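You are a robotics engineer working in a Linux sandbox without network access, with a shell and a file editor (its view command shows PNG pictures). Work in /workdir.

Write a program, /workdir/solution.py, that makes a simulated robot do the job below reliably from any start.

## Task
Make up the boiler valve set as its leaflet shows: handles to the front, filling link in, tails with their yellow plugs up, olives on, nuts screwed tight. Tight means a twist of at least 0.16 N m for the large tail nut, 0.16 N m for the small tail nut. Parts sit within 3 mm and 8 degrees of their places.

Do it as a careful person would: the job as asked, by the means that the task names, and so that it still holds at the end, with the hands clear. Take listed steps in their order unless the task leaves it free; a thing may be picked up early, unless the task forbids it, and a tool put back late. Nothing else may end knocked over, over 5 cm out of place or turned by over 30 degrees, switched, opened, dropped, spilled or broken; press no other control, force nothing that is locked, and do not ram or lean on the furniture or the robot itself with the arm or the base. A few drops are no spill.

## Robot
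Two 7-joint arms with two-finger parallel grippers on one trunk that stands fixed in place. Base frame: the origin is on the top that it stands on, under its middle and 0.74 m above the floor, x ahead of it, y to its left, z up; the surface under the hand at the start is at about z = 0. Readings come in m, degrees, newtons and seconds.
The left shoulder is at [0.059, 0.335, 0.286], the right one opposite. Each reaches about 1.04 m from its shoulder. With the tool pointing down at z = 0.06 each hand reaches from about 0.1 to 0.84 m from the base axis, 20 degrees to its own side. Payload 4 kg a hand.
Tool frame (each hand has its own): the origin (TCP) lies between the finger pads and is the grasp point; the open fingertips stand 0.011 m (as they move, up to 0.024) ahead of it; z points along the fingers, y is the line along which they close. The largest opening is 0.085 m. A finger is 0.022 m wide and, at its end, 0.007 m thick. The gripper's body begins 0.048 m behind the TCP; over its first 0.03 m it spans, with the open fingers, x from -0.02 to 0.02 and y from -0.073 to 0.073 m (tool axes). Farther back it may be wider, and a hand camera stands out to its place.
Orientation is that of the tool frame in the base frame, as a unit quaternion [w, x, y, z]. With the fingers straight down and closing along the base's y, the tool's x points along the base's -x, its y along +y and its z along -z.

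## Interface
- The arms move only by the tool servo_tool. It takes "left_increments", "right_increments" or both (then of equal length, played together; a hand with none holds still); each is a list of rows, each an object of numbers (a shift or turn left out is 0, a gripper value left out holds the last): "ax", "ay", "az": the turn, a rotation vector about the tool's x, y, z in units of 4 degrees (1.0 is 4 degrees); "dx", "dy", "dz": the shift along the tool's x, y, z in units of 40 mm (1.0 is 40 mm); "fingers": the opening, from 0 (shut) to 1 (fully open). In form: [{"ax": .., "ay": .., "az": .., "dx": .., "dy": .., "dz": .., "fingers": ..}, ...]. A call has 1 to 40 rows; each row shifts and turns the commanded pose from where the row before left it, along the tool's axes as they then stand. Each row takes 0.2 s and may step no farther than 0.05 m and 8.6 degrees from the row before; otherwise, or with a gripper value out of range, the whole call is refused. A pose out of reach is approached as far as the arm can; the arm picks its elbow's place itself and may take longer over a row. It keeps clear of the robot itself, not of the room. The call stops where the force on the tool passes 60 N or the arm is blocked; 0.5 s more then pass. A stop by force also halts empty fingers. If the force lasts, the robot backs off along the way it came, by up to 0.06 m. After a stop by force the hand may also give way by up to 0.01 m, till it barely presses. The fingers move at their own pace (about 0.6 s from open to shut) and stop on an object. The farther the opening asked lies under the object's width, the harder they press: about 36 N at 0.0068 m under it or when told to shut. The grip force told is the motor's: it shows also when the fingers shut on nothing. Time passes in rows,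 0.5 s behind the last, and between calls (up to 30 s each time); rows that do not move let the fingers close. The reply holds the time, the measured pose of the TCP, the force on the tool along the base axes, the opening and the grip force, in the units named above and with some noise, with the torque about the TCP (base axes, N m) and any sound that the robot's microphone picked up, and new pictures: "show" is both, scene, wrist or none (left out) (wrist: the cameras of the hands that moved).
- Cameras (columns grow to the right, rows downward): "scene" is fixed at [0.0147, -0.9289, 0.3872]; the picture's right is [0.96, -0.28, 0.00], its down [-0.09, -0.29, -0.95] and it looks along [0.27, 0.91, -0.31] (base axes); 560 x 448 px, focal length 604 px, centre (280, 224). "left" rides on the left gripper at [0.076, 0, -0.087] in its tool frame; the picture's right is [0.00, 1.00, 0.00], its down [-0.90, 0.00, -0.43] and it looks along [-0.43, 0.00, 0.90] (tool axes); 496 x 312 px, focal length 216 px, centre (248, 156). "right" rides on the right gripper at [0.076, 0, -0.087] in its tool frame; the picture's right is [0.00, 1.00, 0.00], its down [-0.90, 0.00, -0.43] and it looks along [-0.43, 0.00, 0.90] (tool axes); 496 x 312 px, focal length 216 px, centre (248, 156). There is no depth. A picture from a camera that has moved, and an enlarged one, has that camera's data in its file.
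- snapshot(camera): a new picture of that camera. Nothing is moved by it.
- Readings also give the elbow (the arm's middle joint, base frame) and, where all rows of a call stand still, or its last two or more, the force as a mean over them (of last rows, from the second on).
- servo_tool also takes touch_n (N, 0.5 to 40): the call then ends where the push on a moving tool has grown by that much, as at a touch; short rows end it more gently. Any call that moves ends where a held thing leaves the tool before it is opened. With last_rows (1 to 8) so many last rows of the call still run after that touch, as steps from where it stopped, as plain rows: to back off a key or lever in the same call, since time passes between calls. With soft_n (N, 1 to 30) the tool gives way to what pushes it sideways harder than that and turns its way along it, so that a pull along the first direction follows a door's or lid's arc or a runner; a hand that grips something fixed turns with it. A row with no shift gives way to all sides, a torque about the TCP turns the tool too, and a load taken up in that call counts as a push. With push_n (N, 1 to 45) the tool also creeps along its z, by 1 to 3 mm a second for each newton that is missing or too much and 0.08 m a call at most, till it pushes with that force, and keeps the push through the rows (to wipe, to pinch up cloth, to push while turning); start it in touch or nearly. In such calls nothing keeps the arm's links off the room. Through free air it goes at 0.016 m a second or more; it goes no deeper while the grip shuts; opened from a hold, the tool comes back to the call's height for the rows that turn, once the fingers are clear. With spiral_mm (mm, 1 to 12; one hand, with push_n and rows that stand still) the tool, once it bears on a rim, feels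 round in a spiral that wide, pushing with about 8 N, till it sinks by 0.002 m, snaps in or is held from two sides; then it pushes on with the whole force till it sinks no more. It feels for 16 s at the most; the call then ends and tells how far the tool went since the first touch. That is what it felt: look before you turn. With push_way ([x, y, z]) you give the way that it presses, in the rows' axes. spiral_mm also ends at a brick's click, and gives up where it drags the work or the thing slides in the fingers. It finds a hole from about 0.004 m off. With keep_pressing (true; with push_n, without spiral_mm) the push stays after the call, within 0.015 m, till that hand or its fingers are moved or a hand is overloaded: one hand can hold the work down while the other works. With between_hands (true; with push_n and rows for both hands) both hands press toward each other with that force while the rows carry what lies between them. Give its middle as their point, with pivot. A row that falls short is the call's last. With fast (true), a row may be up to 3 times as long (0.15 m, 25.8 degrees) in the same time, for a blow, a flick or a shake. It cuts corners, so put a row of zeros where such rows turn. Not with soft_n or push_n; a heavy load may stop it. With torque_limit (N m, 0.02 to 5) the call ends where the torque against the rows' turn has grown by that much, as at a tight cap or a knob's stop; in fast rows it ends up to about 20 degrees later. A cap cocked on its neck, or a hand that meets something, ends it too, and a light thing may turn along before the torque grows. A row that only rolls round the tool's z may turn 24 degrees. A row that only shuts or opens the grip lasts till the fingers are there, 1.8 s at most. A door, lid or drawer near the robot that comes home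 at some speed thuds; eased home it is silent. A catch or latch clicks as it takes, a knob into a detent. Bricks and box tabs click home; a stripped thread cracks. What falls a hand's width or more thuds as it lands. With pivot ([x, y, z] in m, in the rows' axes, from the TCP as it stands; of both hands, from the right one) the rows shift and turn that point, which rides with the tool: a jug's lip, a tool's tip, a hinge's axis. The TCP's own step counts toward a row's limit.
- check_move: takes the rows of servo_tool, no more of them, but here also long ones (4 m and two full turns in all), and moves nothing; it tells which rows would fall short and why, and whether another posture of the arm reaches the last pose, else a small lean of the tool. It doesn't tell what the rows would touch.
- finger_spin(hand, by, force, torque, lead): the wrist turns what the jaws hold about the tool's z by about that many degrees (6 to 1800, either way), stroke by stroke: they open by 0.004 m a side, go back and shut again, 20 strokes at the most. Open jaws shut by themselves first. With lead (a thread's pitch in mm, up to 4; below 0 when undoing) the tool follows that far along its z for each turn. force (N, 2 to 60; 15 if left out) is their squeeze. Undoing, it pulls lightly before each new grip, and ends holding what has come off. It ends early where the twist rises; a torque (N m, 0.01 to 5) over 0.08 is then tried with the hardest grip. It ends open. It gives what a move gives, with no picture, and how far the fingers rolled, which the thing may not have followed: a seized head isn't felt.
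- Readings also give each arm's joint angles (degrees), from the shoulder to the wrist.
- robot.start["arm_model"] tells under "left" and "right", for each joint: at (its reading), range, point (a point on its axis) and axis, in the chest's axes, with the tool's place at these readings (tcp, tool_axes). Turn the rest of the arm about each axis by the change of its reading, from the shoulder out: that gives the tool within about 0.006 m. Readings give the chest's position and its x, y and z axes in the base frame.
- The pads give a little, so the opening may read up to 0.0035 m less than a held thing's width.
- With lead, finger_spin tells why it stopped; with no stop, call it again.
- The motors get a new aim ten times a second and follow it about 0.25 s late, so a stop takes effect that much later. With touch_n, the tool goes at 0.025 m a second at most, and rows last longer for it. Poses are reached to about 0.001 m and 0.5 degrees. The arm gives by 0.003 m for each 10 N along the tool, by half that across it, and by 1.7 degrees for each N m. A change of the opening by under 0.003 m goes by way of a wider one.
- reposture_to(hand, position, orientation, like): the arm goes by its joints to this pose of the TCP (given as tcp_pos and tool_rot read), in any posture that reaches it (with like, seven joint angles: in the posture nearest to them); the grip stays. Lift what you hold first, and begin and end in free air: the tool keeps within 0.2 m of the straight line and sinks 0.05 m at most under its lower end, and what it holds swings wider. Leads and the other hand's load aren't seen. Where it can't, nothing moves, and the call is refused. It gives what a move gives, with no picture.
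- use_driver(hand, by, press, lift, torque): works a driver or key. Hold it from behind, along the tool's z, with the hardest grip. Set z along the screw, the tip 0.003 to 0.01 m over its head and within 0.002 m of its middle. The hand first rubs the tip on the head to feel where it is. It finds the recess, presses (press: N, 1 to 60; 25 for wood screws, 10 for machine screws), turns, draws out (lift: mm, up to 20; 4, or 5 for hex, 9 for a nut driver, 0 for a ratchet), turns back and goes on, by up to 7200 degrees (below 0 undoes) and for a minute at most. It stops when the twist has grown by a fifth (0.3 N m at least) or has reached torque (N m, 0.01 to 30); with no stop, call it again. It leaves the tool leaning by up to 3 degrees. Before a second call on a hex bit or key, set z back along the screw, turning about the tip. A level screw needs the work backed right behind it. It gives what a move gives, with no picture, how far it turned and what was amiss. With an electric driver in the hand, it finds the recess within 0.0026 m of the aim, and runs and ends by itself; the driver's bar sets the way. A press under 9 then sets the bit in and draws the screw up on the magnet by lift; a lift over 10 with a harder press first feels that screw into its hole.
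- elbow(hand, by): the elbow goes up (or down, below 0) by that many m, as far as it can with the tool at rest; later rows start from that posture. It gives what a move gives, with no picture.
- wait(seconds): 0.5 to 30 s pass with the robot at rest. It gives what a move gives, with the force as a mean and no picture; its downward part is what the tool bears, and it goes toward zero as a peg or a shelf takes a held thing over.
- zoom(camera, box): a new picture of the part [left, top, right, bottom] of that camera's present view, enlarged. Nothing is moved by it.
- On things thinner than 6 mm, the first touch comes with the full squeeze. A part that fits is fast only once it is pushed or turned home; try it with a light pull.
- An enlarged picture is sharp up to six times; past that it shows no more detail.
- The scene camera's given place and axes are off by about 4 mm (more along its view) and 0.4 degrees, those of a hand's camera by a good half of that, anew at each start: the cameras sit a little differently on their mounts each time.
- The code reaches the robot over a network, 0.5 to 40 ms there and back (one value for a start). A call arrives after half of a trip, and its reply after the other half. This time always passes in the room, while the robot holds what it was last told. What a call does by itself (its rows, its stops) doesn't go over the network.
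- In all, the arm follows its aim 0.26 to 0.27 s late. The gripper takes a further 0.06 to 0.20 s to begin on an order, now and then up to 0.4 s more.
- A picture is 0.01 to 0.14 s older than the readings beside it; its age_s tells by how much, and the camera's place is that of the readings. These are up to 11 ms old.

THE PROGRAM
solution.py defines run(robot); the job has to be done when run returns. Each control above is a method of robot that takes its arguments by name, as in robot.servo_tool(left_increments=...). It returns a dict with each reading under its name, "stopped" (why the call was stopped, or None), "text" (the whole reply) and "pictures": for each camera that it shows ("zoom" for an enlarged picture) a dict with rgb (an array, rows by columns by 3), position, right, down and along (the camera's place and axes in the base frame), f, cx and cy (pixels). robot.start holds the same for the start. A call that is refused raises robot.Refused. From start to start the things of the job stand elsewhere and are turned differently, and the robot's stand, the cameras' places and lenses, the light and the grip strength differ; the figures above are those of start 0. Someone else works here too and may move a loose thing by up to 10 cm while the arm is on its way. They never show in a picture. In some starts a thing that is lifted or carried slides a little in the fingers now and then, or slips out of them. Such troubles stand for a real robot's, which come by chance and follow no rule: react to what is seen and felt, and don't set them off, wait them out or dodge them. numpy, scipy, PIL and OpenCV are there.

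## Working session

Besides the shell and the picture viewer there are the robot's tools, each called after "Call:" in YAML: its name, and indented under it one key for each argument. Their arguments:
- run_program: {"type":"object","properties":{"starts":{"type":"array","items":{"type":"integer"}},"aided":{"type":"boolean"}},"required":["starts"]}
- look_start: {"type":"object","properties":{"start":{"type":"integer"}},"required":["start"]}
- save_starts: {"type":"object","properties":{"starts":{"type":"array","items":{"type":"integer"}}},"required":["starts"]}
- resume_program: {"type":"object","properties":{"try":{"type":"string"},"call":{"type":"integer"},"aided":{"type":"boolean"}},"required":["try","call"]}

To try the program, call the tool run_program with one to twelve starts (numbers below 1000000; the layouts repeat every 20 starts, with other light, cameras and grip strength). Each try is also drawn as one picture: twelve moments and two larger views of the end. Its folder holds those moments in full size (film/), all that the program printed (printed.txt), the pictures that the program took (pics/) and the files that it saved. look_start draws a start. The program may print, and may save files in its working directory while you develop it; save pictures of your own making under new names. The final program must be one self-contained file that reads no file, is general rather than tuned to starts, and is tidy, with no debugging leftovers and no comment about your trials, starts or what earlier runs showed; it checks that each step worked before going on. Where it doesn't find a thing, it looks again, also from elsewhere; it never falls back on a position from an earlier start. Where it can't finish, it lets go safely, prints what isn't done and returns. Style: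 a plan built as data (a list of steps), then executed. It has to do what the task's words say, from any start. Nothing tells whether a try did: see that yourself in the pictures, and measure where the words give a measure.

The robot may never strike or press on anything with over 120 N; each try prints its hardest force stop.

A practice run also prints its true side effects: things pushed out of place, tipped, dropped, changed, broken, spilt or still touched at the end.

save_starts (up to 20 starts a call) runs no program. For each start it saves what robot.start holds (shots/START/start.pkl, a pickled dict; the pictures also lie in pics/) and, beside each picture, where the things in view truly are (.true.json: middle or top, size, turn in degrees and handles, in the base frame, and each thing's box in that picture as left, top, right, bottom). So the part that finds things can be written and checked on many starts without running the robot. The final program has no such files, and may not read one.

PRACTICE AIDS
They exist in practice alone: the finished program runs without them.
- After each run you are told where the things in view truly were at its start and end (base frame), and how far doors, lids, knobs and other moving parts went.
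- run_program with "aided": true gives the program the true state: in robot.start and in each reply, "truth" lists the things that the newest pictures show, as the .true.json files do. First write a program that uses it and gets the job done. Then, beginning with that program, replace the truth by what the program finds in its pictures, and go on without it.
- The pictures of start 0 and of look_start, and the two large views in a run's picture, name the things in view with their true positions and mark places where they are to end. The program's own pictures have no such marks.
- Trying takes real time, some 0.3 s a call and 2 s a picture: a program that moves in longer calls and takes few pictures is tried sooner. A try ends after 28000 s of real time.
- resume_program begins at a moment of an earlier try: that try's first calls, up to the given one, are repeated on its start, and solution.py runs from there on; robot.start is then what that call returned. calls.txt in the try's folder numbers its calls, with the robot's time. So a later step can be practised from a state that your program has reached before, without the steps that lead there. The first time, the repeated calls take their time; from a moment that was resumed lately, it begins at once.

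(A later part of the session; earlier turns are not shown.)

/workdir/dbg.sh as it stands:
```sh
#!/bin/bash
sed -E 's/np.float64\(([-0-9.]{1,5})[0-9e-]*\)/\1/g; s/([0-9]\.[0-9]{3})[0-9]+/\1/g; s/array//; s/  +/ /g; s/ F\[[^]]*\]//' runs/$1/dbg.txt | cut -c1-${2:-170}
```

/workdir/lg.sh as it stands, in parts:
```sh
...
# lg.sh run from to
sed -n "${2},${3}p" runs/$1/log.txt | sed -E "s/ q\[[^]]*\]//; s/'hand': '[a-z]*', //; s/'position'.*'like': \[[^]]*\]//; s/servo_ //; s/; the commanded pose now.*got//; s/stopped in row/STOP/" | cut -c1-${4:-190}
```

Call:
run_program:
  starts: [10,11,12,13,14,15,16,17,18,19,24,27]
  aided: true

```text
start 10: the program ran to its end; ended at 1146 s after 842 calls; force stops 0; side effects: none; picture: runs/026_start10/film.png
truly, at the start (base frame, m): large red-handled valve middle [0.288, 0.329, 0.049], turned -84.0 degrees; large plugged copper tail middle [0.346, -0.442, 0.051], turned -87.0 degrees; large tail olive middle [0.191, -0.449, 0.028], turned -87.0 degrees; small red-handled valve middle [0.301, 0.214, 0.049], turned -84.0 degrees; small plugged copper tail middle [0.337, -0.256, 0.051], turned -87.0 degrees; small blue-handled valve middle [0.403, 0.226, 0.049], turned -84.0 degrees; small plugged copper tail middle [0.34, -0.318, 0.051], turned -87.0 degrees; large blue-handled valve middle [0.39, 0.34, 0.049], turned -84.0 degrees; large plugged copper tail middle [0.343, -0.38, 0.051], turned -87.0 degrees; large tail olive middle [0.188, -0.387, 0.028], turned -87.0 degrees; filling link middle [0.215, 0.26, 0.029], turned -84.0 degrees; large tail nut middle [0.266, -0.446, 0.026], turned -87.0 degrees; small tail nut middle [0.257, -0.26, 0.026], turned -87.0 degrees; small tail nut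 middle [0.26, -0.322, 0.026], turned -87.0 degrees; large tail nut middle [0.263, -0.384, 0.026], turned -87.0 degrees; valve set leaflet middle [0.57, -0.022, 0.133], turned -90.0 degrees
truly, at the end (base frame, m): large red-handled valve middle [0.28, 0.08, 0.06], turned -92.0 degrees; large plugged copper tail middle [0.285, 0.08, 0.135], turned -104.0 degrees; small red-handled valve middle [0.28, 0.014, 0.06], turned -92.0 degrees; small plugged copper tail middle [0.285, -0.053, 0.135], turned -112.0 degrees; small blue-handled valve middle [0.293, -0.054, 0.06], turned -93.0 degrees; small plugged copper tail middle [0.285, 0.013, 0.135], turned -70.0 degrees; large blue-handled valve middle [0.292, -0.12, 0.06], turned -92.0 degrees; large plugged copper tail middle [0.285, -0.119, 0.135], turned -141.0 degrees; large tail olive middle [0.285, -0.12, 0.107], turned -93.0 degrees; filling link middle [0.318, -0.088, 0.092], turned -89.0 degrees; large tail nut middle [0.285, -0.119, 0.104], turned 36.0 degrees; small tail nut middle [0.285, 0.013, 0.104], turned -40.0 degrees; small tail nut middle [0.285, -0.053, 0.104], turned -42.0 degrees; large tail nut middle [0.285, 0.08, 0.104], turned 36.0 degrees; blue t-shirt middle [0.47, -0.695, 0.03], its own corners (two of the hem, then the upper outer ends) [[0.555, -0.836, 0.006], [0.545, -0.67, 0.014], [0.503, -0.796, 0.061], [0.543, -0.778, 0.011]], the middle of its top edge [0.577, -0.537, 0.022], 18% lying open; tail board middle [0.261, -0.354, 0.016], turned -88.0 degrees
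calls 842 real 2094 cpu 27

start 11: the program ran to its end; ended at 1002 s after 815 calls; force stops 0; side effects: none; picture: runs/026_start11/film.png
truly, at the start (base frame, m): large red-handled valve middle [0.282, 0.428, 0.049], turned -88.0 degrees; large plugged copper tail middle [0.35, -0.347, 0.051], turned -95.0 degrees; large tail olive middle [0.196, -0.332, 0.028], turned -95.0 degrees; small red-handled valve middle [0.286, 0.313, 0.049], turned -88.0 degrees; small plugged copper tail middle [0.368, -0.162, 0.051], turned -95.0 degrees; small blue-handled valve middle [0.389, 0.316, 0.049], turned -88.0 degrees; small plugged copper tail middle [0.362, -0.223, 0.051], turned -95.0 degrees; large blue-handled valve middle [0.385, 0.431, 0.049], turned -88.0 degrees; large plugged copper tail middle [0.356, -0.285, 0.051], turned -95.0 degrees; large tail olive middle [0.202, -0.271, 0.028], turned -95.0 degrees; filling link middle [0.204, 0.365, 0.029], turned -88.0 degrees; large tail nut middle [0.271, -0.339, 0.026], turned -95.0 degrees; small tail nut middle [0.288, -0.154, 0.026], turned -95.0 degrees; small tail nut middle [0.3, -0.225, 0.026], turned 135.0 degrees; large tail nut middle [0.277, -0.278, 0.026], turned -95.0 degrees; valve set leaflet middle [0.559, 0.103, 0.133], turned -89.0 degrees
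truly, at the end (base frame, m): large red-handled valve middle [0.28, 0.18, 0.06], turned -92.0 degrees; large plugged copper tail middle [0.285, 0.18, 0.135], turned 72.0 degrees; small red-handled valve middle [0.28, 0.114, 0.06], turned -93.0 degrees; small plugged copper tail middle [0.285, 0.114, 0.135], turned -80.0 degrees; small blue-handled valve middle [0.293, 0.047, 0.06], turned -93.0 degrees; small plugged copper tail middle [0.285, 0.048, 0.135], turned -60.0 degrees; small tail olive middle [0.285, 0.048, 0.106], turned -93.0 degrees; large blue-handled valve middle [0.405, 0.432, 0.04], turned -88.0 degrees; large plugged copper tail middle [0.361, -0.283, 0.051], turned -94.0 degrees; filling link middle [0.204, 0.365, 0.029], turned -88.0 degrees; large tail nut middle [0.277, -0.341, 0.026], turned -93.0 degrees; small tail nut middle [0.285, 0.114, 0.104], turned -41.0 degrees; small tail nut middle [0.285, 0.048, 0.104], turned -161.0 degrees; large tail nut middle [0.285, 0.18, 0.11], turned 12.0 degrees; blue t-shirt middle [0.47, -0.595, 0.03], its own corners (two of the hem, then the upper outer ends) [[0.555, -0.736, 0.006], [0.545, -0.57, 0.014], [0.503, -0.696, 0.061], [0.543, -0.678, 0.011]], the middle of its top edge [0.577, -0.437, 0.022], 18% lying open; wash crate middle [0.455, -0.73, 0.025], turned -90.0 degrees
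#156 the large blue valve slipped out of the fingers; #176 the large blue valve is not to be seen; #312 the large olive does not go home; #604 the small nut slipped out of the fingers; calls 815 real 1712 cpu 22

start 12: the program ran to its end; ended at 1210 s after 916 calls; force stops 0; side effects: none; picture: runs/026_start12/film.png
truly, at the start (base frame, m): large red-handled valve middle [0.384, 0.347, 0.049], turned -89.0 degrees; large plugged copper tail middle [0.395, -0.489, 0.051], turned -88.0 degrees; large tail olive middle [0.24, -0.495, 0.028], turned -88.0 degrees; small red-handled valve middle [0.386, 0.232, 0.049], turned -89.0 degrees; small plugged copper tail middle [0.388, -0.303, 0.051], turned -88.0 degrees; small tail olive middle [0.233, -0.309, 0.029], turned -88.0 degrees; small blue-handled valve middle [0.489, 0.234, 0.049], turned -89.0 degrees; small plugged copper tail middle [0.39, -0.365, 0.051], turned -88.0 degrees; small tail olive middle [0.235, -0.371, 0.029], turned -88.0 degrees; large blue-handled valve middle [0.486, 0.349, 0.049], turned -89.0 degrees; large plugged copper tail middle [0.392, -0.427, 0.051], turned -88.0 degrees; large tail olive middle [0.238, -0.433, 0.028], turned -88.0 degrees; filling link middle [0.305, 0.286, 0.029], turned -89.0 degrees; large tail nut middle [0.3, -0.509, 0.026], turned -1.0 degrees; small tail nut middle [0.289, -0.315, 0.026], turned -143.0 degrees; small tail nut middle [0.31, -0.368, 0.026], turned -88.0 degrees
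truly, at the end (base frame, m): large red-handled valve middle [0.33, 0.03, 0.06], turned -92.0 degrees; large plugged copper tail middle [0.335, 0.03, 0.135], turned 162.0 degrees; large tail olive middle [0.335, -0.168, 0.107], turned -92.0 degrees; small red-handled valve middle [0.33, -0.036, 0.06], turned -90.0 degrees; small plugged copper tail middle [0.335, -0.102, 0.135], turned -127.0 degrees; small blue-handled valve middle [0.343, -0.103, 0.06], turned -93.0 degrees; small plugged copper tail middle [0.335, -0.036, 0.135], turned -123.0 degrees; large blue-handled valve middle [0.342, -0.169, 0.06], turned -92.0 degrees; large plugged copper tail middle [0.335, -0.168, 0.135], turned 13.0 degrees; filling link middle [0.368, -0.136, 0.092], turned -89.0 degrees; large tail nut middle [0.335, 0.03, 0.104], turned 156.0 degrees; small tail nut middle [0.335, -0.036, 0.104], turned -99.0 degrees; small tail nut middle [0.335, -0.102, 0.104], turned 19.0 degrees; large tail nut middle [0.335, -0.168, 0.104], turned 34.0 degrees; tail board middle [0.313, -0.4, 0.016], turned -89.0 degrees; blue t-shirt middle [0.52, -0.745, 0.03], its own corners (two of the hem, then the upper outer ends) [[0.605, -0.886, 0.006], [0.595, -0.72, 0.014], [0.553, -0.846, 0.061], [0.593, -0.828, 0.011]], the middle of its top edge [0.627, -0.587, 0.022], 18% lying open
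#580 the small nut slipped out of the fingers; #608 the small nut slipped out of the fingers; calls 916 real 2106 cpu 29

start 13: the program ran to its end; ended at 1016 s after 780 calls; force stops 0; side effects: none; picture: runs/026_start13/film.png
truly, at the start (base frame, m): large red-handled valve middle [0.324, 0.381, 0.049], turned -80.0 degrees; large plugged copper tail middle [0.437, -0.423, 0.051], turned -95.0 degrees; large tail olive middle [0.282, -0.409, 0.028], turned -95.0 degrees; small red-handled valve middle [0.344, 0.267, 0.049], turned -80.0 degrees; small plugged copper tail middle [0.453, -0.237, 0.051], turned -95.0 degrees; small tail olive middle [0.299, -0.224, 0.029], turned -95.0 degrees; small blue-handled valve middle [0.445, 0.285, 0.049], turned -80.0 degrees; small plugged copper tail middle [0.448, -0.299, 0.051], turned -95.0 degrees; small tail olive middle [0.293, -0.285, 0.029], turned -95.0 degrees; large blue-handled valve middle [0.425, 0.398, 0.049], turned -80.0 degrees; large plugged copper tail middle [0.442, -0.361, 0.051], turned -95.0 degrees; large tail olive middle [0.288, -0.347, 0.028], turned -95.0 degrees; filling link middle [0.255, 0.308, 0.029], turned -80.0 degrees; large tail nut middle [0.357, -0.416, 0.026], turned -95.0 degrees; small tail nut middle [0.374, -0.23, 0.026], turned -95.0 degrees; small tail nut middle [0.368, -0.292, 0.026], turned -95.0 degrees
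truly, at the end (base frame, m): large red-handled valve middle [0.33, 0.08, 0.06], turned -92.0 degrees; large plugged copper tail middle [0.335, -0.118, 0.135], turned -30.0 degrees; small red-handled valve middle [0.33, 0.013, 0.06], turned -90.0 degrees; small plugged copper tail middle [0.335, -0.052, 0.135], turned -163.0 degrees; small blue-handled valve middle [0.343, -0.053, 0.06], turned -92.0 degrees; small plugged copper tail middle [0.447, -0.293, 0.051], turned -94.0 degrees; small tail olive middle [0.292, -0.286, 0.029], turned -92.0 degrees; large blue-handled valve middle [0.342, -0.119, 0.06], turned -92.0 degrees; large plugged copper tail middle [0.335, 0.079, 0.135], turned 75.0 degrees; large tail olive middle [0.335, -0.118, 0.107], turned -92.0 degrees; filling link middle [0.368, -0.086, 0.092], turned -90.0 degrees; large tail nut middle [0.335, -0.118, 0.104], turned 38.0 degrees; small tail nut middle [0.335, -0.052, 0.104], turned -40.0 degrees; small tail nut middle [0.413, -0.238, 0.026], turned -84.0 degrees; large tail nut middle [0.335, 0.08, 0.104], turned 37.0 degrees; blue t-shirt middle [0.52, -0.695, 0.03], its own corners (two of the hem, then the upper outer ends) [[0.605, -0.836, 0.006], [0.595, -0.67, 0.014], [0.553, -0.796, 0.061], [0.593, -0.778, 0.011]], the middle of its top edge [0.627, -0.537, 0.022], 18% lying open
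#104 the small red valve does not go home; #121 the small red valve is not to be seen; #663 the large nut slipped out of the fingers; calls 780 real 1688 cpu 27

start 14: the program ran to its end; ended at 1183 s after 894 calls; force stops 0; side effects: none; picture: runs/026_start14/film.png
truly, at the start (base frame, m): large red-handled valve middle [0.333, 0.251, 0.049], turned -88.0 degrees; large plugged copper tail middle [0.387, -0.544, 0.051], turned -89.0 degrees; large tail olive middle [0.232, -0.548, 0.028], turned -89.0 degrees; small red-handled valve middle [0.337, 0.136, 0.049], turned -88.0 degrees; small plugged copper tail middle [0.382, -0.358, 0.051], turned -89.0 degrees; small tail olive middle [0.227, -0.362, 0.029], turned -89.0 degrees; small blue-handled valve middle [0.44, 0.14, 0.049], turned -88.0 degrees; small plugged copper tail middle [0.384, -0.42, 0.051], turned -89.0 degrees; small tail olive middle [0.229, -0.424, 0.029], turned -89.0 degrees; large blue-handled valve middle [0.435, 0.255, 0.049], turned -88.0 degrees; large plugged copper tail middle [0.385, -0.482, 0.051], turned -89.0 degrees; large tail olive middle [0.23, -0.486, 0.028], turned -89.0 degrees; filling link middle [0.255, 0.189, 0.029], turned -88.0 degrees; large tail nut middle [0.307, -0.546, 0.026], turned -89.0 degrees; small tail nut middle [0.302, -0.36, 0.026], turned -89.0 degrees; small tail nut middle [0.304, -0.422, 0.026], turned -89.0 degrees
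truly, at the end (base frame, m): large red-handled valve middle [0.33, -0.02, 0.06], turned -92.0 degrees; large plugged copper tail middle [0.335, -0.02, 0.135], turned 103.0 degrees; small red-handled valve middle [0.33, -0.087, 0.06], turned -93.0 degrees; small plugged copper tail middle [0.335, -0.087, 0.135], turned 120.0 degrees; small blue-handled valve middle [0.343, -0.153, 0.06], turned -92.0 degrees; small plugged copper tail middle [0.335, -0.153, 0.135], turned 122.0 degrees; large blue-handled valve middle [0.342, -0.219, 0.06], turned -92.0 degrees; large plugged copper tail middle [0.335, -0.219, 0.135], turned 1.0 degrees; large tail olive middle [0.335, -0.218, 0.107], turned -94.0 degrees; filling link middle [0.368, -0.187, 0.092], turned -90.0 degrees; large tail nut middle [0.335, -0.02, 0.104], turned 35.0 degrees; small tail nut middle [0.335, -0.087, 0.104], turned 21.0 degrees; small tail nut middle [0.335, -0.152, 0.104], turned 19.0 degrees; large tail nut middle [0.335, -0.218, 0.104], turned 156.0 degrees; tail board middle [0.304, -0.455, 0.016], turned -89.0 degrees; black van tray middle [0.265, 0.705, 0.015], turned -90.0 degrees
#594 the small nut slipped out of the fingers; calls 894 real 2055 cpu 27

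start 15: the program ran to its end; ended at 1190 s after 893 calls; force stops 0; side effects: none; picture: runs/026_start15/film.png
truly, at the start (base frame, m): large red-handled valve middle [0.336, 0.315, 0.049], turned -87.0 degrees; large plugged copper tail middle [0.381, -0.482, 0.051], turned -99.0 degrees; large tail olive middle [0.228, -0.457, 0.028], turned -99.0 degrees; small red-handled valve middle [0.342, 0.2, 0.049], turned -87.0 degrees; small plugged copper tail middle [0.41, -0.298, 0.051], turned -99.0 degrees; small tail olive middle [0.257, -0.274, 0.029], turned -99.0 degrees; small blue-handled valve middle [0.446, 0.206, 0.049], turned -87.0 degrees; small plugged copper tail middle [0.4, -0.36, 0.051], turned -99.0 degrees; small tail olive middle [0.247, -0.335, 0.029], turned -99.0 degrees; large blue-handled valve middle [0.438, 0.321, 0.049], turned -87.0 degrees; large plugged copper tail middle [0.39, -0.421, 0.051], turned -99.0 degrees; large tail olive middle [0.237, -0.396, 0.028], turned -99.0 degrees; filling link middle [0.26, 0.251, 0.029], turned -87.0 degrees; large tail nut middle [0.302, -0.469, 0.026], turned -99.0 degrees; small tail nut middle [0.314, -0.297, 0.026], turned 149.0 degrees; small tail nut middle [0.321, -0.347, 0.026], turned -99.0 degrees
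truly, at the end (base frame, m): large red-handled valve middle [0.33, 0.03, 0.06], turned -92.0 degrees; large plugged copper tail middle [0.335, 0.03, 0.135], turned -98.0 degrees; small red-handled valve middle [0.33, -0.036, 0.06], turned -92.0 degrees; small plugged copper tail middle [0.335, -0.036, 0.135], turned 42.0 degrees; small blue-handled valve middle [0.343, -0.103, 0.06], turned -93.0 degrees; small plugged copper tail middle [0.335, -0.102, 0.135], turned -124.0 degrees; large blue-handled valve middle [0.342, -0.169, 0.06], turned -91.0 degrees; large plugged copper tail middle [0.335, -0.169, 0.135], turned -104.0 degrees; large tail olive middle [0.335, -0.169, 0.107], turned -97.0 degrees; filling link middle [0.368, -0.136, 0.092], turned -90.0 degrees; large tail nut middle [0.335, -0.169, 0.104], turned 36.0 degrees; small tail nut middle [0.335, -0.036, 0.104], turned -162.0 degrees; small tail nut middle [0.335, -0.102, 0.104], turned -39.0 degrees; large tail nut middle [0.335, 0.03, 0.104], turned 35.0 degrees; blue t-shirt middle [0.52, -0.745, 0.03], its own corners (two of the hem, then the upper outer ends) [[0.605, -0.886, 0.006], [0.595, -0.72, 0.014], [0.553, -0.846, 0.061], [0.593, -0.828, 0.011]], the middle of its top edge [0.627, -0.587, 0.022], 18% lying open; tail board middle [0.315, -0.374, 0.016], turned -98.0 degrees
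#787 the large nut is not to be seen; calls 893 real 2001 cpu 28

start 16: the program ran to its end; ended at 1158 s after 895 calls; force stops 0; side effects: none; picture: runs/026_start16/film.png
truly, at the start (base frame, m): large red-handled valve middle [0.349, 0.324, 0.049], turned -98.0 degrees; large plugged copper tail middle [0.359, -0.491, 0.051], turned -96.0 degrees; large tail olive middle [0.205, -0.474, 0.028], turned -96.0 degrees; small red-handled valve middle [0.333, 0.21, 0.049], turned -98.0 degrees; small plugged copper tail middle [0.38, -0.306, 0.051], turned -96.0 degrees; small blue-handled valve middle [0.435, 0.196, 0.049], turned -98.0 degrees; small plugged copper tail middle [0.373, -0.368, 0.051], turned -96.0 degrees; large blue-handled valve middle [0.45, 0.31, 0.049], turned -98.0 degrees; large plugged copper tail middle [0.366, -0.429, 0.051], turned -96.0 degrees; large tail olive middle [0.212, -0.412, 0.028], turned -96.0 degrees; filling link middle [0.261, 0.276, 0.029], turned -98.0 degrees; large tail nut middle [0.285, -0.5, 0.026], turned -43.0 degrees; small tail nut middle [0.3, -0.297, 0.026], turned -96.0 degrees; small tail nut middle [0.293, -0.359, 0.026], turned -96.0 degrees; large tail nut middle [0.301, -0.423, 0.026], turned -134.0 degrees; valve jig middle [0.335, -0.07, 0.028], turned -90.0 degrees
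truly, at the end (base frame, m): large red-handled valve middle [0.33, 0.029, 0.06], turned -92.0 degrees; large plugged copper tail middle [0.335, 0.029, 0.135], turned -55.0 degrees; small red-handled valve middle [0.33, -0.037, 0.06], turned -92.0 degrees; small plugged copper tail middle [0.335, -0.037, 0.135], turned -7.0 degrees; small blue-handled valve middle [0.343, -0.103, 0.06], turned -93.0 degrees; small plugged copper tail middle [0.335, -0.102, 0.135], turned 159.0 degrees; large blue-handled valve middle [0.342, -0.169, 0.06], turned -92.0 degrees; large plugged copper tail middle [0.335, -0.169, 0.135], turned 37.0 degrees; large tail olive middle [0.335, -0.169, 0.107], turned -92.0 degrees; filling link middle [0.368, -0.137, 0.092], turned -90.0 degrees; large tail nut middle [0.335, 0.029, 0.104], turned 97.0 degrees; small tail nut middle [0.335, -0.102, 0.104], turned -41.0 degrees; small tail nut middle [0.335, -0.037, 0.104], turned 19.0 degrees; large tail nut middle [0.335, -0.169, 0.104], turned -25.0 degrees; blue t-shirt middle [0.52, -0.745, 0.03], its own corners (two of the hem, then the upper outer ends) [[0.605, -0.886, 0.006], [0.595, -0.72, 0.014], [0.553, -0.846, 0.061], [0.593, -0.828, 0.011]], the middle of its top edge [0.627, -0.587, 0.022], 18% lying open; tail board middle [0.289, -0.386, 0.016], turned -94.0 degrees
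calls 895 real 1989 cpu 26

start 17: the program ran to its end; ended at 1189 s after 909 calls; force stops 0; side effects: none; picture: runs/026_start17/film.png
truly, at the start (base frame, m): large red-handled valve middle [0.285, 0.379, 0.049], turned -83.0 degrees; large plugged copper tail middle [0.332, -0.437, 0.051], turned -98.0 degrees; large tail olive middle [0.179, -0.416, 0.028], turned -98.0 degrees; small red-handled valve middle [0.299, 0.265, 0.049], turned -83.0 degrees; small plugged copper tail middle [0.358, -0.253, 0.051], turned -98.0 degrees; small blue-handled valve middle [0.402, 0.278, 0.049], turned -83.0 degrees; small plugged copper tail middle [0.349, -0.315, 0.051], turned -98.0 degrees; small tail olive middle [0.196, -0.293, 0.029], turned -98.0 degrees; large blue-handled valve middle [0.387, 0.392, 0.049], turned -83.0 degrees; large plugged copper tail middle [0.341, -0.376, 0.051], turned -98.0 degrees; large tail olive middle [0.187, -0.355, 0.028], turned -98.0 degrees; filling link middle [0.213, 0.309, 0.029], turned -83.0 degrees; large tail nut middle [0.253, -0.426, 0.026], turned -98.0 degrees; small tail nut middle [0.279, -0.242, 0.026], turned -98.0 degrees; small tail nut middle [0.27, -0.304, 0.026], turned -98.0 degrees; large tail nut middle [0.262, -0.365, 0.026], turned -98.0 degrees
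truly, at the end (base frame, m): large red-handled valve middle [0.28, 0.08, 0.06], turned -92.0 degrees; large plugged copper tail middle [0.285, 0.079, 0.135], turned -69.0 degrees; large tail olive middle [0.285, -0.119, 0.107], turned -95.0 degrees; small red-handled valve middle [0.28, 0.013, 0.06], turned -93.0 degrees; small plugged copper tail middle [0.285, 0.013, 0.135], turned 72.0 degrees; small blue-handled valve middle [0.293, -0.053, 0.06], turned -92.0 degrees; small plugged copper tail middle [0.285, -0.053, 0.135], turned -124.0 degrees; large blue-handled valve middle [0.292, -0.12, 0.06], turned -92.0 degrees; large plugged copper tail middle [0.285, -0.12, 0.135], turned 85.0 degrees; filling link middle [0.318, -0.088, 0.092], turned -89.0 degrees; large tail nut middle [0.285, -0.119, 0.104], turned 35.0 degrees; small tail nut middle [0.285, -0.053, 0.104], turned -41.0 degrees; small tail nut middle [0.285, 0.013, 0.104], turned -40.0 degrees; large tail nut middle [0.285, 0.079, 0.104], turned 39.0 degrees; blue t-shirt middle [0.47, -0.695, 0.03], its own corners (two of the hem, then the upper outer ends) [[0.555, -0.836, 0.006], [0.545, -0.67, 0.014], [0.503, -0.796, 0.061], [0.543, -0.778, 0.011]], the middle of its top edge [0.577, -0.537, 0.022], 18% lying open; valve board middle [0.308, 0.321, 0.009], turned -83.0 degrees
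#794 the large nut slipped out of the fingers; calls 909 real 2052 cpu 28

start 18: the program ran to its end; ended at 1147 s after 865 calls; force stops 0; side effects: none; picture: runs/026_start18/film.png
truly, at the start (base frame, m): large red-handled valve middle [0.345, 0.429, 0.049], turned -87.0 degrees; large plugged copper tail middle [0.425, -0.339, 0.051], turned -83.0 degrees; large tail olive middle [0.271, -0.358, 0.028], turned -83.0 degrees; small red-handled valve middle [0.352, 0.314, 0.049], turned -87.0 degrees; small plugged copper tail middle [0.403, -0.155, 0.051], turned -83.0 degrees; small tail olive middle [0.249, -0.173, 0.029], turned -83.0 degrees; small blue-handled valve middle [0.455, 0.32, 0.049], turned -87.0 degrees; small plugged copper tail middle [0.41, -0.216, 0.051], turned -83.0 degrees; small tail olive middle [0.257, -0.235, 0.029], turned -83.0 degrees; large blue-handled valve middle [0.448, 0.435, 0.049], turned -87.0 degrees; large plugged copper tail middle [0.418, -0.278, 0.051], turned -83.0 degrees; large tail olive middle [0.264, -0.296, 0.028], turned -83.0 degrees; filling link middle [0.269, 0.364, 0.029], turned -87.0 degrees; large tail nut middle [0.346, -0.349, 0.026], turned -83.0 degrees; small tail nut middle [0.324, -0.164, 0.026], turned -83.0 degrees; small tail nut middle [0.331, -0.226, 0.026], turned -83.0 degrees
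truly, at the end (base frame, m): large red-handled valve middle [0.33, 0.179, 0.06], turned -92.0 degrees; large plugged copper tail middle [0.335, 0.179, 0.135], turned -170.0 degrees; small red-handled valve middle [0.33, 0.113, 0.06], turned -93.0 degrees; small plugged copper tail middle [0.335, 0.113, 0.135], turned 74.0 degrees; small blue-handled valve middle [0.343, 0.046, 0.06], turned -92.0 degrees; small plugged copper tail middle [0.335, 0.047, 0.135], turned -76.0 degrees; large blue-handled valve middle [0.342, -0.02, 0.06], turned -91.0 degrees; large plugged copper tail middle [0.335, -0.02, 0.135], turned -140.0 degrees; large tail olive middle [0.335, -0.02, 0.107], turned -91.0 degrees; filling link middle [0.367, 0.012, 0.092], turned -90.0 degrees; large tail nut middle [0.335, -0.02, 0.104], turned 37.0 degrees; small tail nut middle [0.335, 0.046, 0.104], turned -42.0 degrees; small tail nut middle [0.335, 0.112, 0.104], turned -41.0 degrees; large tail nut middle [0.335, 0.179, 0.104], turned -22.0 degrees; blue t-shirt middle [0.52, -0.595, 0.03], its own corners (two of the hem, then the upper outer ends) [[0.605, -0.736, 0.006], [0.595, -0.57, 0.014], [0.553, -0.696, 0.061], [0.593, -0.678, 0.011]], the middle of its top edge [0.627, -0.437, 0.022], 18% lying open; valve board middle [0.364, 0.37, 0.009], turned -87.0 degrees
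calls 865 real 2003 cpu 29

start 19: the program ran to its end; ended at 1143 s after 879 calls; force stops 0; side effects: none; picture: runs/026_start19/film.png
truly, at the start (base frame, m): large red-handled valve middle [0.298, 0.355, 0.049], turned -96.0 degrees; large plugged copper tail middle [0.337, -0.439, 0.051], turned -93.0 degrees; large tail olive middle [0.182, -0.431, 0.028], turned -93.0 degrees; small red-handled valve middle [0.286, 0.24, 0.049], turned -96.0 degrees; small plugged copper tail middle [0.346, -0.253, 0.051], turned -93.0 degrees; small blue-handled valve middle [0.389, 0.23, 0.049], turned -96.0 degrees; small plugged copper tail middle [0.343, -0.315, 0.051], turned -93.0 degrees; large blue-handled valve middle [0.4, 0.345, 0.049], turned -96.0 degrees; large plugged copper tail middle [0.34, -0.377, 0.051], turned -93.0 degrees; large tail olive middle [0.185, -0.369, 0.028], turned -93.0 degrees; filling link middle [0.212, 0.303, 0.029], turned -96.0 degrees; large tail nut middle [0.257, -0.435, 0.026], turned -93.0 degrees; small tail nut middle [0.266, -0.249, 0.026], turned -93.0 degrees; small tail nut middle [0.263, -0.311, 0.026], turned -93.0 degrees; large tail nut middle [0.26, -0.373, 0.026], turned -93.0 degrees; valve set leaflet middle [0.533, -0.089, 0.133], turned -85.0 degrees
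truly, at the end (base frame, m): large red-handled valve middle [0.28, 0.079, 0.06], turned -92.0 degrees; large plugged copper tail middle [0.285, 0.079, 0.135], turned 177.0 degrees; small red-handled valve middle [0.28, 0.013, 0.06], turned -92.0 degrees; small plugged copper tail middle [0.285, 0.013, 0.135], turned 22.0 degrees; small blue-handled valve middle [0.293, -0.053, 0.06], turned -92.0 degrees; small plugged copper tail middle [0.285, -0.052, 0.135], turned -89.0 degrees; large blue-handled valve middle [0.292, -0.119, 0.06], turned -92.0 degrees; large plugged copper tail middle [0.285, -0.119, 0.135], turned -134.0 degrees; large tail olive middle [0.285, -0.119, 0.107], turned -94.0 degrees; filling link middle [0.318, -0.087, 0.092], turned -89.0 degrees; large tail nut middle [0.285, -0.119, 0.104], turned 35.0 degrees; small tail nut middle [0.285, -0.052, 0.104], turned -40.0 degrees; small tail nut middle [0.285, 0.013, 0.104], turned -41.0 degrees; large tail nut middle [0.285, 0.079, 0.104], turned 36.0 degrees; blue t-shirt middle [0.47, -0.695, 0.03], its own corners (two of the hem, then the upper outer ends) [[0.555, -0.836, 0.006], [0.545, -0.67, 0.014], [0.503, -0.796, 0.061], [0.543, -0.778, 0.011]], the middle of its top edge [0.577, -0.537, 0.022], 18% lying open; tail board middle [0.263, -0.34, 0.016], turned -92.0 degrees
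calls 879 real 1982 cpu 26

start 24: the program ran to its end; ended at 1115 s after 854 calls; force stops 0; side effects: none; picture: runs/026_start24/film.png
truly, at the start (base frame, m): large red-handled valve middle [0.335, 0.383, 0.049], turned -86.0 degrees; large plugged copper tail middle [0.364, -0.374, 0.051], turned -91.0 degrees; large tail olive middle [0.209, -0.37, 0.028], turned -91.0 degrees; small red-handled valve middle [0.342, 0.269, 0.049], turned -86.0 degrees; small plugged copper tail middle [0.368, -0.188, 0.051], turned -91.0 degrees; small blue-handled valve middle [0.445, 0.276, 0.049], turned -86.0 degrees; small plugged copper tail middle [0.367, -0.25, 0.051], turned -91.0 degrees; large blue-handled valve middle [0.437, 0.39, 0.049], turned -86.0 degrees; large plugged copper tail middle [0.366, -0.312, 0.051], turned -91.0 degrees; large tail olive middle [0.211, -0.308, 0.028], turned -91.0 degrees; filling link middle [0.259, 0.318, 0.029], turned -86.0 degrees; large tail nut middle [0.302, -0.389, 0.026], turned 63.0 degrees; small tail nut middle [0.295, -0.194, 0.026], turned 76.0 degrees; small tail nut middle [0.287, -0.248, 0.026], turned -91.0 degrees; large tail nut middle [0.286, -0.31, 0.026], turned -91.0 degrees; valve jig middle [0.335, 0.03, 0.028], turned -90.0 degrees
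truly, at the end (base frame, m): large red-handled valve middle [0.33, 0.13, 0.06], turned -92.0 degrees; large plugged copper tail middle [0.335, 0.13, 0.135], turned 165.0 degrees; large tail olive middle [0.335, -0.07, 0.107], turned -92.0 degrees; small red-handled valve middle [0.33, 0.064, 0.06], turned -92.0 degrees; small plugged copper tail middle [0.335, 0.064, 0.135], turned -30.0 degrees; small blue-handled valve middle [0.343, -0.004, 0.06], turned -93.0 degrees; small plugged copper tail middle [0.335, -0.004, 0.135], turned 97.0 degrees; large blue-handled valve middle [0.342, -0.07, 0.06], turned -92.0 degrees; large plugged copper tail middle [0.335, -0.07, 0.135], turned -29.0 degrees; filling link middle [0.368, -0.038, 0.092], turned -89.0 degrees; large tail nut middle [0.335, 0.13, 0.104], turned 156.0 degrees; small tail nut middle [0.335, -0.003, 0.104], turned 139.0 degrees; small tail nut middle [0.335, 0.064, 0.104], turned -41.0 degrees; large tail nut middle [0.335, -0.07, 0.104], turned -22.0 degrees; blue t-shirt middle [0.52, -0.645, 0.03], its own corners (two of the hem, then the upper outer ends) [[0.605, -0.786, 0.006], [0.595, -0.62, 0.014], [0.553, -0.746, 0.061], [0.593, -0.728, 0.011]], the middle of its top edge [0.627, -0.487, 0.022], 18% lying open; valve board middle [0.354, 0.325, 0.009], turned -86.0 degrees
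calls 854 real 2106 cpu 28

start 27: the program ran to its end; ended at 1127 s after 860 calls; force stops 0; side effects: none; picture: runs/026_start27/film.png
truly, at the start (base frame, m): large red-handled valve middle [0.353, 0.388, 0.049], turned -94.0 degrees; large plugged copper tail middle [0.337, -0.39, 0.051], turned -104.0 degrees; large tail olive middle [0.186, -0.353, 0.028], turned -104.0 degrees; small red-handled valve middle [0.344, 0.273, 0.049], turned -94.0 degrees; small plugged copper tail middle [0.381, -0.209, 0.051], turned -104.0 degrees; small tail olive middle [0.231, -0.172, 0.029], turned -104.0 degrees; small blue-handled valve middle [0.447, 0.265, 0.049], turned -94.0 degrees; small plugged copper tail middle [0.366, -0.27, 0.051], turned -104.0 degrees; small tail olive middle [0.216, -0.233, 0.029], turned -104.0 degrees; large blue-handled valve middle [0.455, 0.38, 0.049], turned -94.0 degrees; large plugged copper tail middle [0.352, -0.33, 0.051], turned -104.0 degrees; large tail olive middle [0.201, -0.293, 0.028], turned -104.0 degrees; filling link middle [0.269, 0.334, 0.029], turned -94.0 degrees; large tail nut middle [0.259, -0.371, 0.026], turned -104.0 degrees; small tail nut middle [0.304, -0.19, 0.026], turned -104.0 degrees; small tail nut middle [0.278, -0.247, 0.026], turned 177.0 degrees
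truly, at the end (base frame, m): large red-handled valve middle [0.33, 0.13, 0.06], turned -92.0 degrees; large plugged copper tail middle [0.335, -0.069, 0.135], turned 6.0 degrees; small red-handled valve middle [0.33, 0.064, 0.06], turned -92.0 degrees; small plugged copper tail middle [0.335, 0.064, 0.135], turned 59.0 degrees; small blue-handled valve middle [0.343, -0.004, 0.06], turned -92.0 degrees; small plugged copper tail middle [0.335, -0.003, 0.135], turned -106.0 degrees; large blue-handled valve middle [0.342, -0.069, 0.06], turned -92.0 degrees; large plugged copper tail middle [0.335, 0.13, 0.135], turned 102.0 degrees; large tail olive middle [0.335, -0.069, 0.107], turned -108.0 degrees; filling link middle [0.367, -0.037, 0.092], turned -90.0 degrees; large tail nut middle [0.335, 0.13, 0.104], turned -25.0 degrees; small tail nut middle [0.335, -0.003, 0.104], turned -40.0 degrees; small tail nut middle [0.335, 0.064, 0.104], turned -100.0 degrees; large tail nut middle [0.335, -0.069, 0.104], turned -24.0 degrees; blue t-shirt middle [0.52, -0.645, 0.03], its own corners (two of the hem, then the upper outer ends) [[0.605, -0.786, 0.006], [0.595, -0.62, 0.014], [0.553, -0.746, 0.061], [0.593, -0.728, 0.011]], the middle of its top edge [0.627, -0.487, 0.022], 18% lying open; valve board middle [0.363, 0.327, 0.009], turned -94.0 degrees
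calls 860 real 1919 cpu 27
```

```bash
cd /workdir && cp main.py tmp/main_026.py
for s in 11 12 13 14 15 17; do echo == $s; ./dbg.sh 026_start$s 200 | grep -B2 -A1 "TROUBLE" | grep -v "^--" | sed -E 's/ t[0-9]+ / /; s/stopped in row/ST/' | cut -c1-150; done
python3 - <<'E'
import re,glob,numpy as np
for f in sorted(glob.glob('/workdir/runs/026_*/dbg.txt')):
    out=[]
    for l in open(f):
        if ' hover ' in l:
            m=re.search(r'\((?:np.float64\()?([-0-9.e]+)\)?, ([0-9.]+)\) err\[([^\]]*)\] yaw\S+ tilt(\d+)',l)
            if not m: continue
            s=float(m[1])*1000; e=np.array(m[3].split(),float); name=' '.join(l.split()[2:5])
            if np.abs(e).max()>50: continue
            if abs(s)>1.5 or np.abs(e).max()>1.6 or int(m[4])>2: out.append(f'{l.split()[0]} {name} s{s:.1f}({float(m[2]):.2f}) e{e} t{m[4]}')
    print(f.split('/')[-2][4:],'; '.join(out))
E
```

```text
== 11
#155 large blue valve raised w26.5 
#156 large blue valve lifted w0.1 
#156 TROUBLE the large blue valve slipped out of the fingers
at [375.8 431.9 192.5] [([0.405, 0.432, 0.04], 43)]
#176 TROUBLE the large blue valve is not to be seen
#191 large tail gripped w22.2 err[-0.5 0.1 0. ] yaw-95.0 tilt0
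#311 large olive down w24.9 73.419
#312 large olive down w24.9 67.119
#312 TROUBLE the large olive does not go home
at [293.4 181.5 193.7] [([0.2, -0.334, 0.028], 0), ([0.286, 0.18, 0.176], 9)]
#603 small nut raised w23.4 
#604 small nut lifted w0.1 
#604 TROUBLE the small nut slipped out of the fingers
at [ 301.2 -225.6 166.3] [([0.289, -0.155, 0.026], 0), ([0.299, -0.214, 0.026], 0)]
== 12
#579 small nut raised w23.6 
#580 small nut lifted w0.0 
#580 TROUBLE the small nut slipped out of the fingers
at [ 313.9 -367.9 98.3] [([0.293, -0.315, 0.026], 0), ([0.314, -0.371, 0.026], 0)]
#607 small nut raised w23.7 
#608 small nut lifted w0.0 
#608 TROUBLE the small nut slipped out of the fingers
at [ 295.8 -316.5 163.6] [([0.299, -0.333, 0.026], 0), ([0.314, -0.371, 0.026], 0)]
== 13
#103 small red valve down w19.2 25.262
#104 small red valve down w19.2 25.262
#104 TROUBLE the small red valve does not go home
at [335.8 13.3 120.3] [([0.33, 0.013, 0.06], 0)]
#121 TROUBLE the small red valve is not to be seen
#135 small blue valve gripped w22.7 err[1. 0.7 0. ] yaw-80.0 tilt0
#662 large nut raised w31.9 
#663 large nut lifted w0.0 
#663 TROUBLE the large nut slipped out of the fingers
at [ 362.1 -412.5 155.9] [([0.36, -0.412, 0.026], 0)]
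== 14
#591 small nut gripped w23.7 err[0.1 0.1 0.5] yaw-89.0 tilt0
#594 small nut raised w0.0 
#594 TROUBLE the small nut slipped out of the fingers
at [ 305.9 -424.3 65. ] [([0.304, -0.362, 0.026], 0), ([0.307, -0.423, 0.026], 0)]
== 15
#773 small nut stroke w23.2 (1380, (0.023, 0.133, -0.2), 0.132, '')
#780 small nut stroke w23.1 (1451, (0.023, 0.133, 2.4), 0.133, 'ST 25 (right hand): the torque grew by the amount asked; t')
#787 TROUBLE the large nut is not to be seen
at [ 272. -469.3 99.3] [([0.393, -0.437, 0.026], 0)]
== 17
#793 large nut raised w31.9 
#794 large nut lifted w0.0 
#794 TROUBLE the large nut slipped out of the fingers
at [ 262.2 -422.2 212.5] [([0.282, -0.424, 0.026], 0), ([0.285, 0.079, 0.104], 0)]
start10 
start11 #210 large tail hover s2.5(0.35) e[0.  0.1 2.1] t0; #307 large olive hover s2.3(0.54) e[2.4 0.1 1.9] t0; #350 large olive hover s2.8(0.55) e[1.9 0.3 1.7] t1; #384 small olive hover s-1.0(0.67) e[-1.2  0.3 -0.3] t3
start12 #59 large red valve s-1.8(0.70) e[-1.5 -0.3 -1.6] t0; #195 filling link hover s-1.2(0.48) e[-0.2  0.1 -1.9] t0
start13 #99 small red valve s2.6(0.71) e[-0.3 -0.1 -1.5] t1; #365 large olive hover s1.8(0.54) e[1.3 0.  1.2] t1; #448 large olive hover s1.7(0.69) e[ 0.5 -0.4  0.4] t0
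start14 #346 large tail hover s9.5(0.52) e[ 1.1 -0.1  0.2] t0; #376 large olive hover s2.0(0.48) e[0.7 0.5 1.6] t1; #641 small nut hover s1.3(0.76) e[0.4 0.6 0.8] t3
start15 #482 large olive hover s1.0(0.50) e[1.2 0.1 1.2] t3
start16 #206 filling link hover s-1.2(0.48) e[ 0.2 -0.  -2.1] t0; #475 large olive hover s1.5(0.48) e[ 2.  -0.4  0.8] t1
start17 #166 large blue valve s-2.1(0.62) e[-1.4  0.2 -1.5] t1; #478 large olive hover s1.5(0.53) e[1.8 0.1 1.2] t0; #507 large nut hover s1.5(0.58) e[ 0.1 -0.2  1.6] t3
start18 #154 large blue valve s14.6(0.27) e[ 0.9  0.6 -0.4] t0; #365 large olive hover s1.9(0.69) e[ 1.4 -0.2  1. ] t1
start19 #129 small blue valve s-2.0(0.58) e[-0.3  0.1 -1.6] t1; #198 filling link hover s-1.2(0.46) e[ 0.3  0.  -1.7] t0
start24 #93 small red valve s14.6(0.53) e[-0.2 -0.3 -0.7] t0; #127 small blue valve s4.5(0.62) e[ 0.1  0.9 -0.3] t1; #196 filling link hover s-1.3(0.47) e[ 0.2  0.5 -2. ] t0; #258 small tail hover s1.6(0.61) e[ 0.4  0.4 -0.2] t0; #356 large olive hover s2.2(0.54) e[ 2.  -0.5  1.3] t1; #478 large olive hover s1.9(0.59) e[ 1.9 -0.2  1.1] t0
start27 #147 large blue valve s2.0(0.76) e[-1.5  0.1 -0.4] t1; #178 filling link hover s-1.6(0.46) e[ 0.4  0.2 -2.5] t0; #347 large olive hover s2.2(0.69) e[1.2 0.1 1.4] t1; #460 large olive hover s1.4(0.49) e[-0.  -0.3 -0.1] t3; #493 large nut hover s0.5(0.52) e[-0.5 -1.  -0. ] t3; #698 small nut hover s2.5(0.78) e[-0.   0.2  0. ] t0
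```

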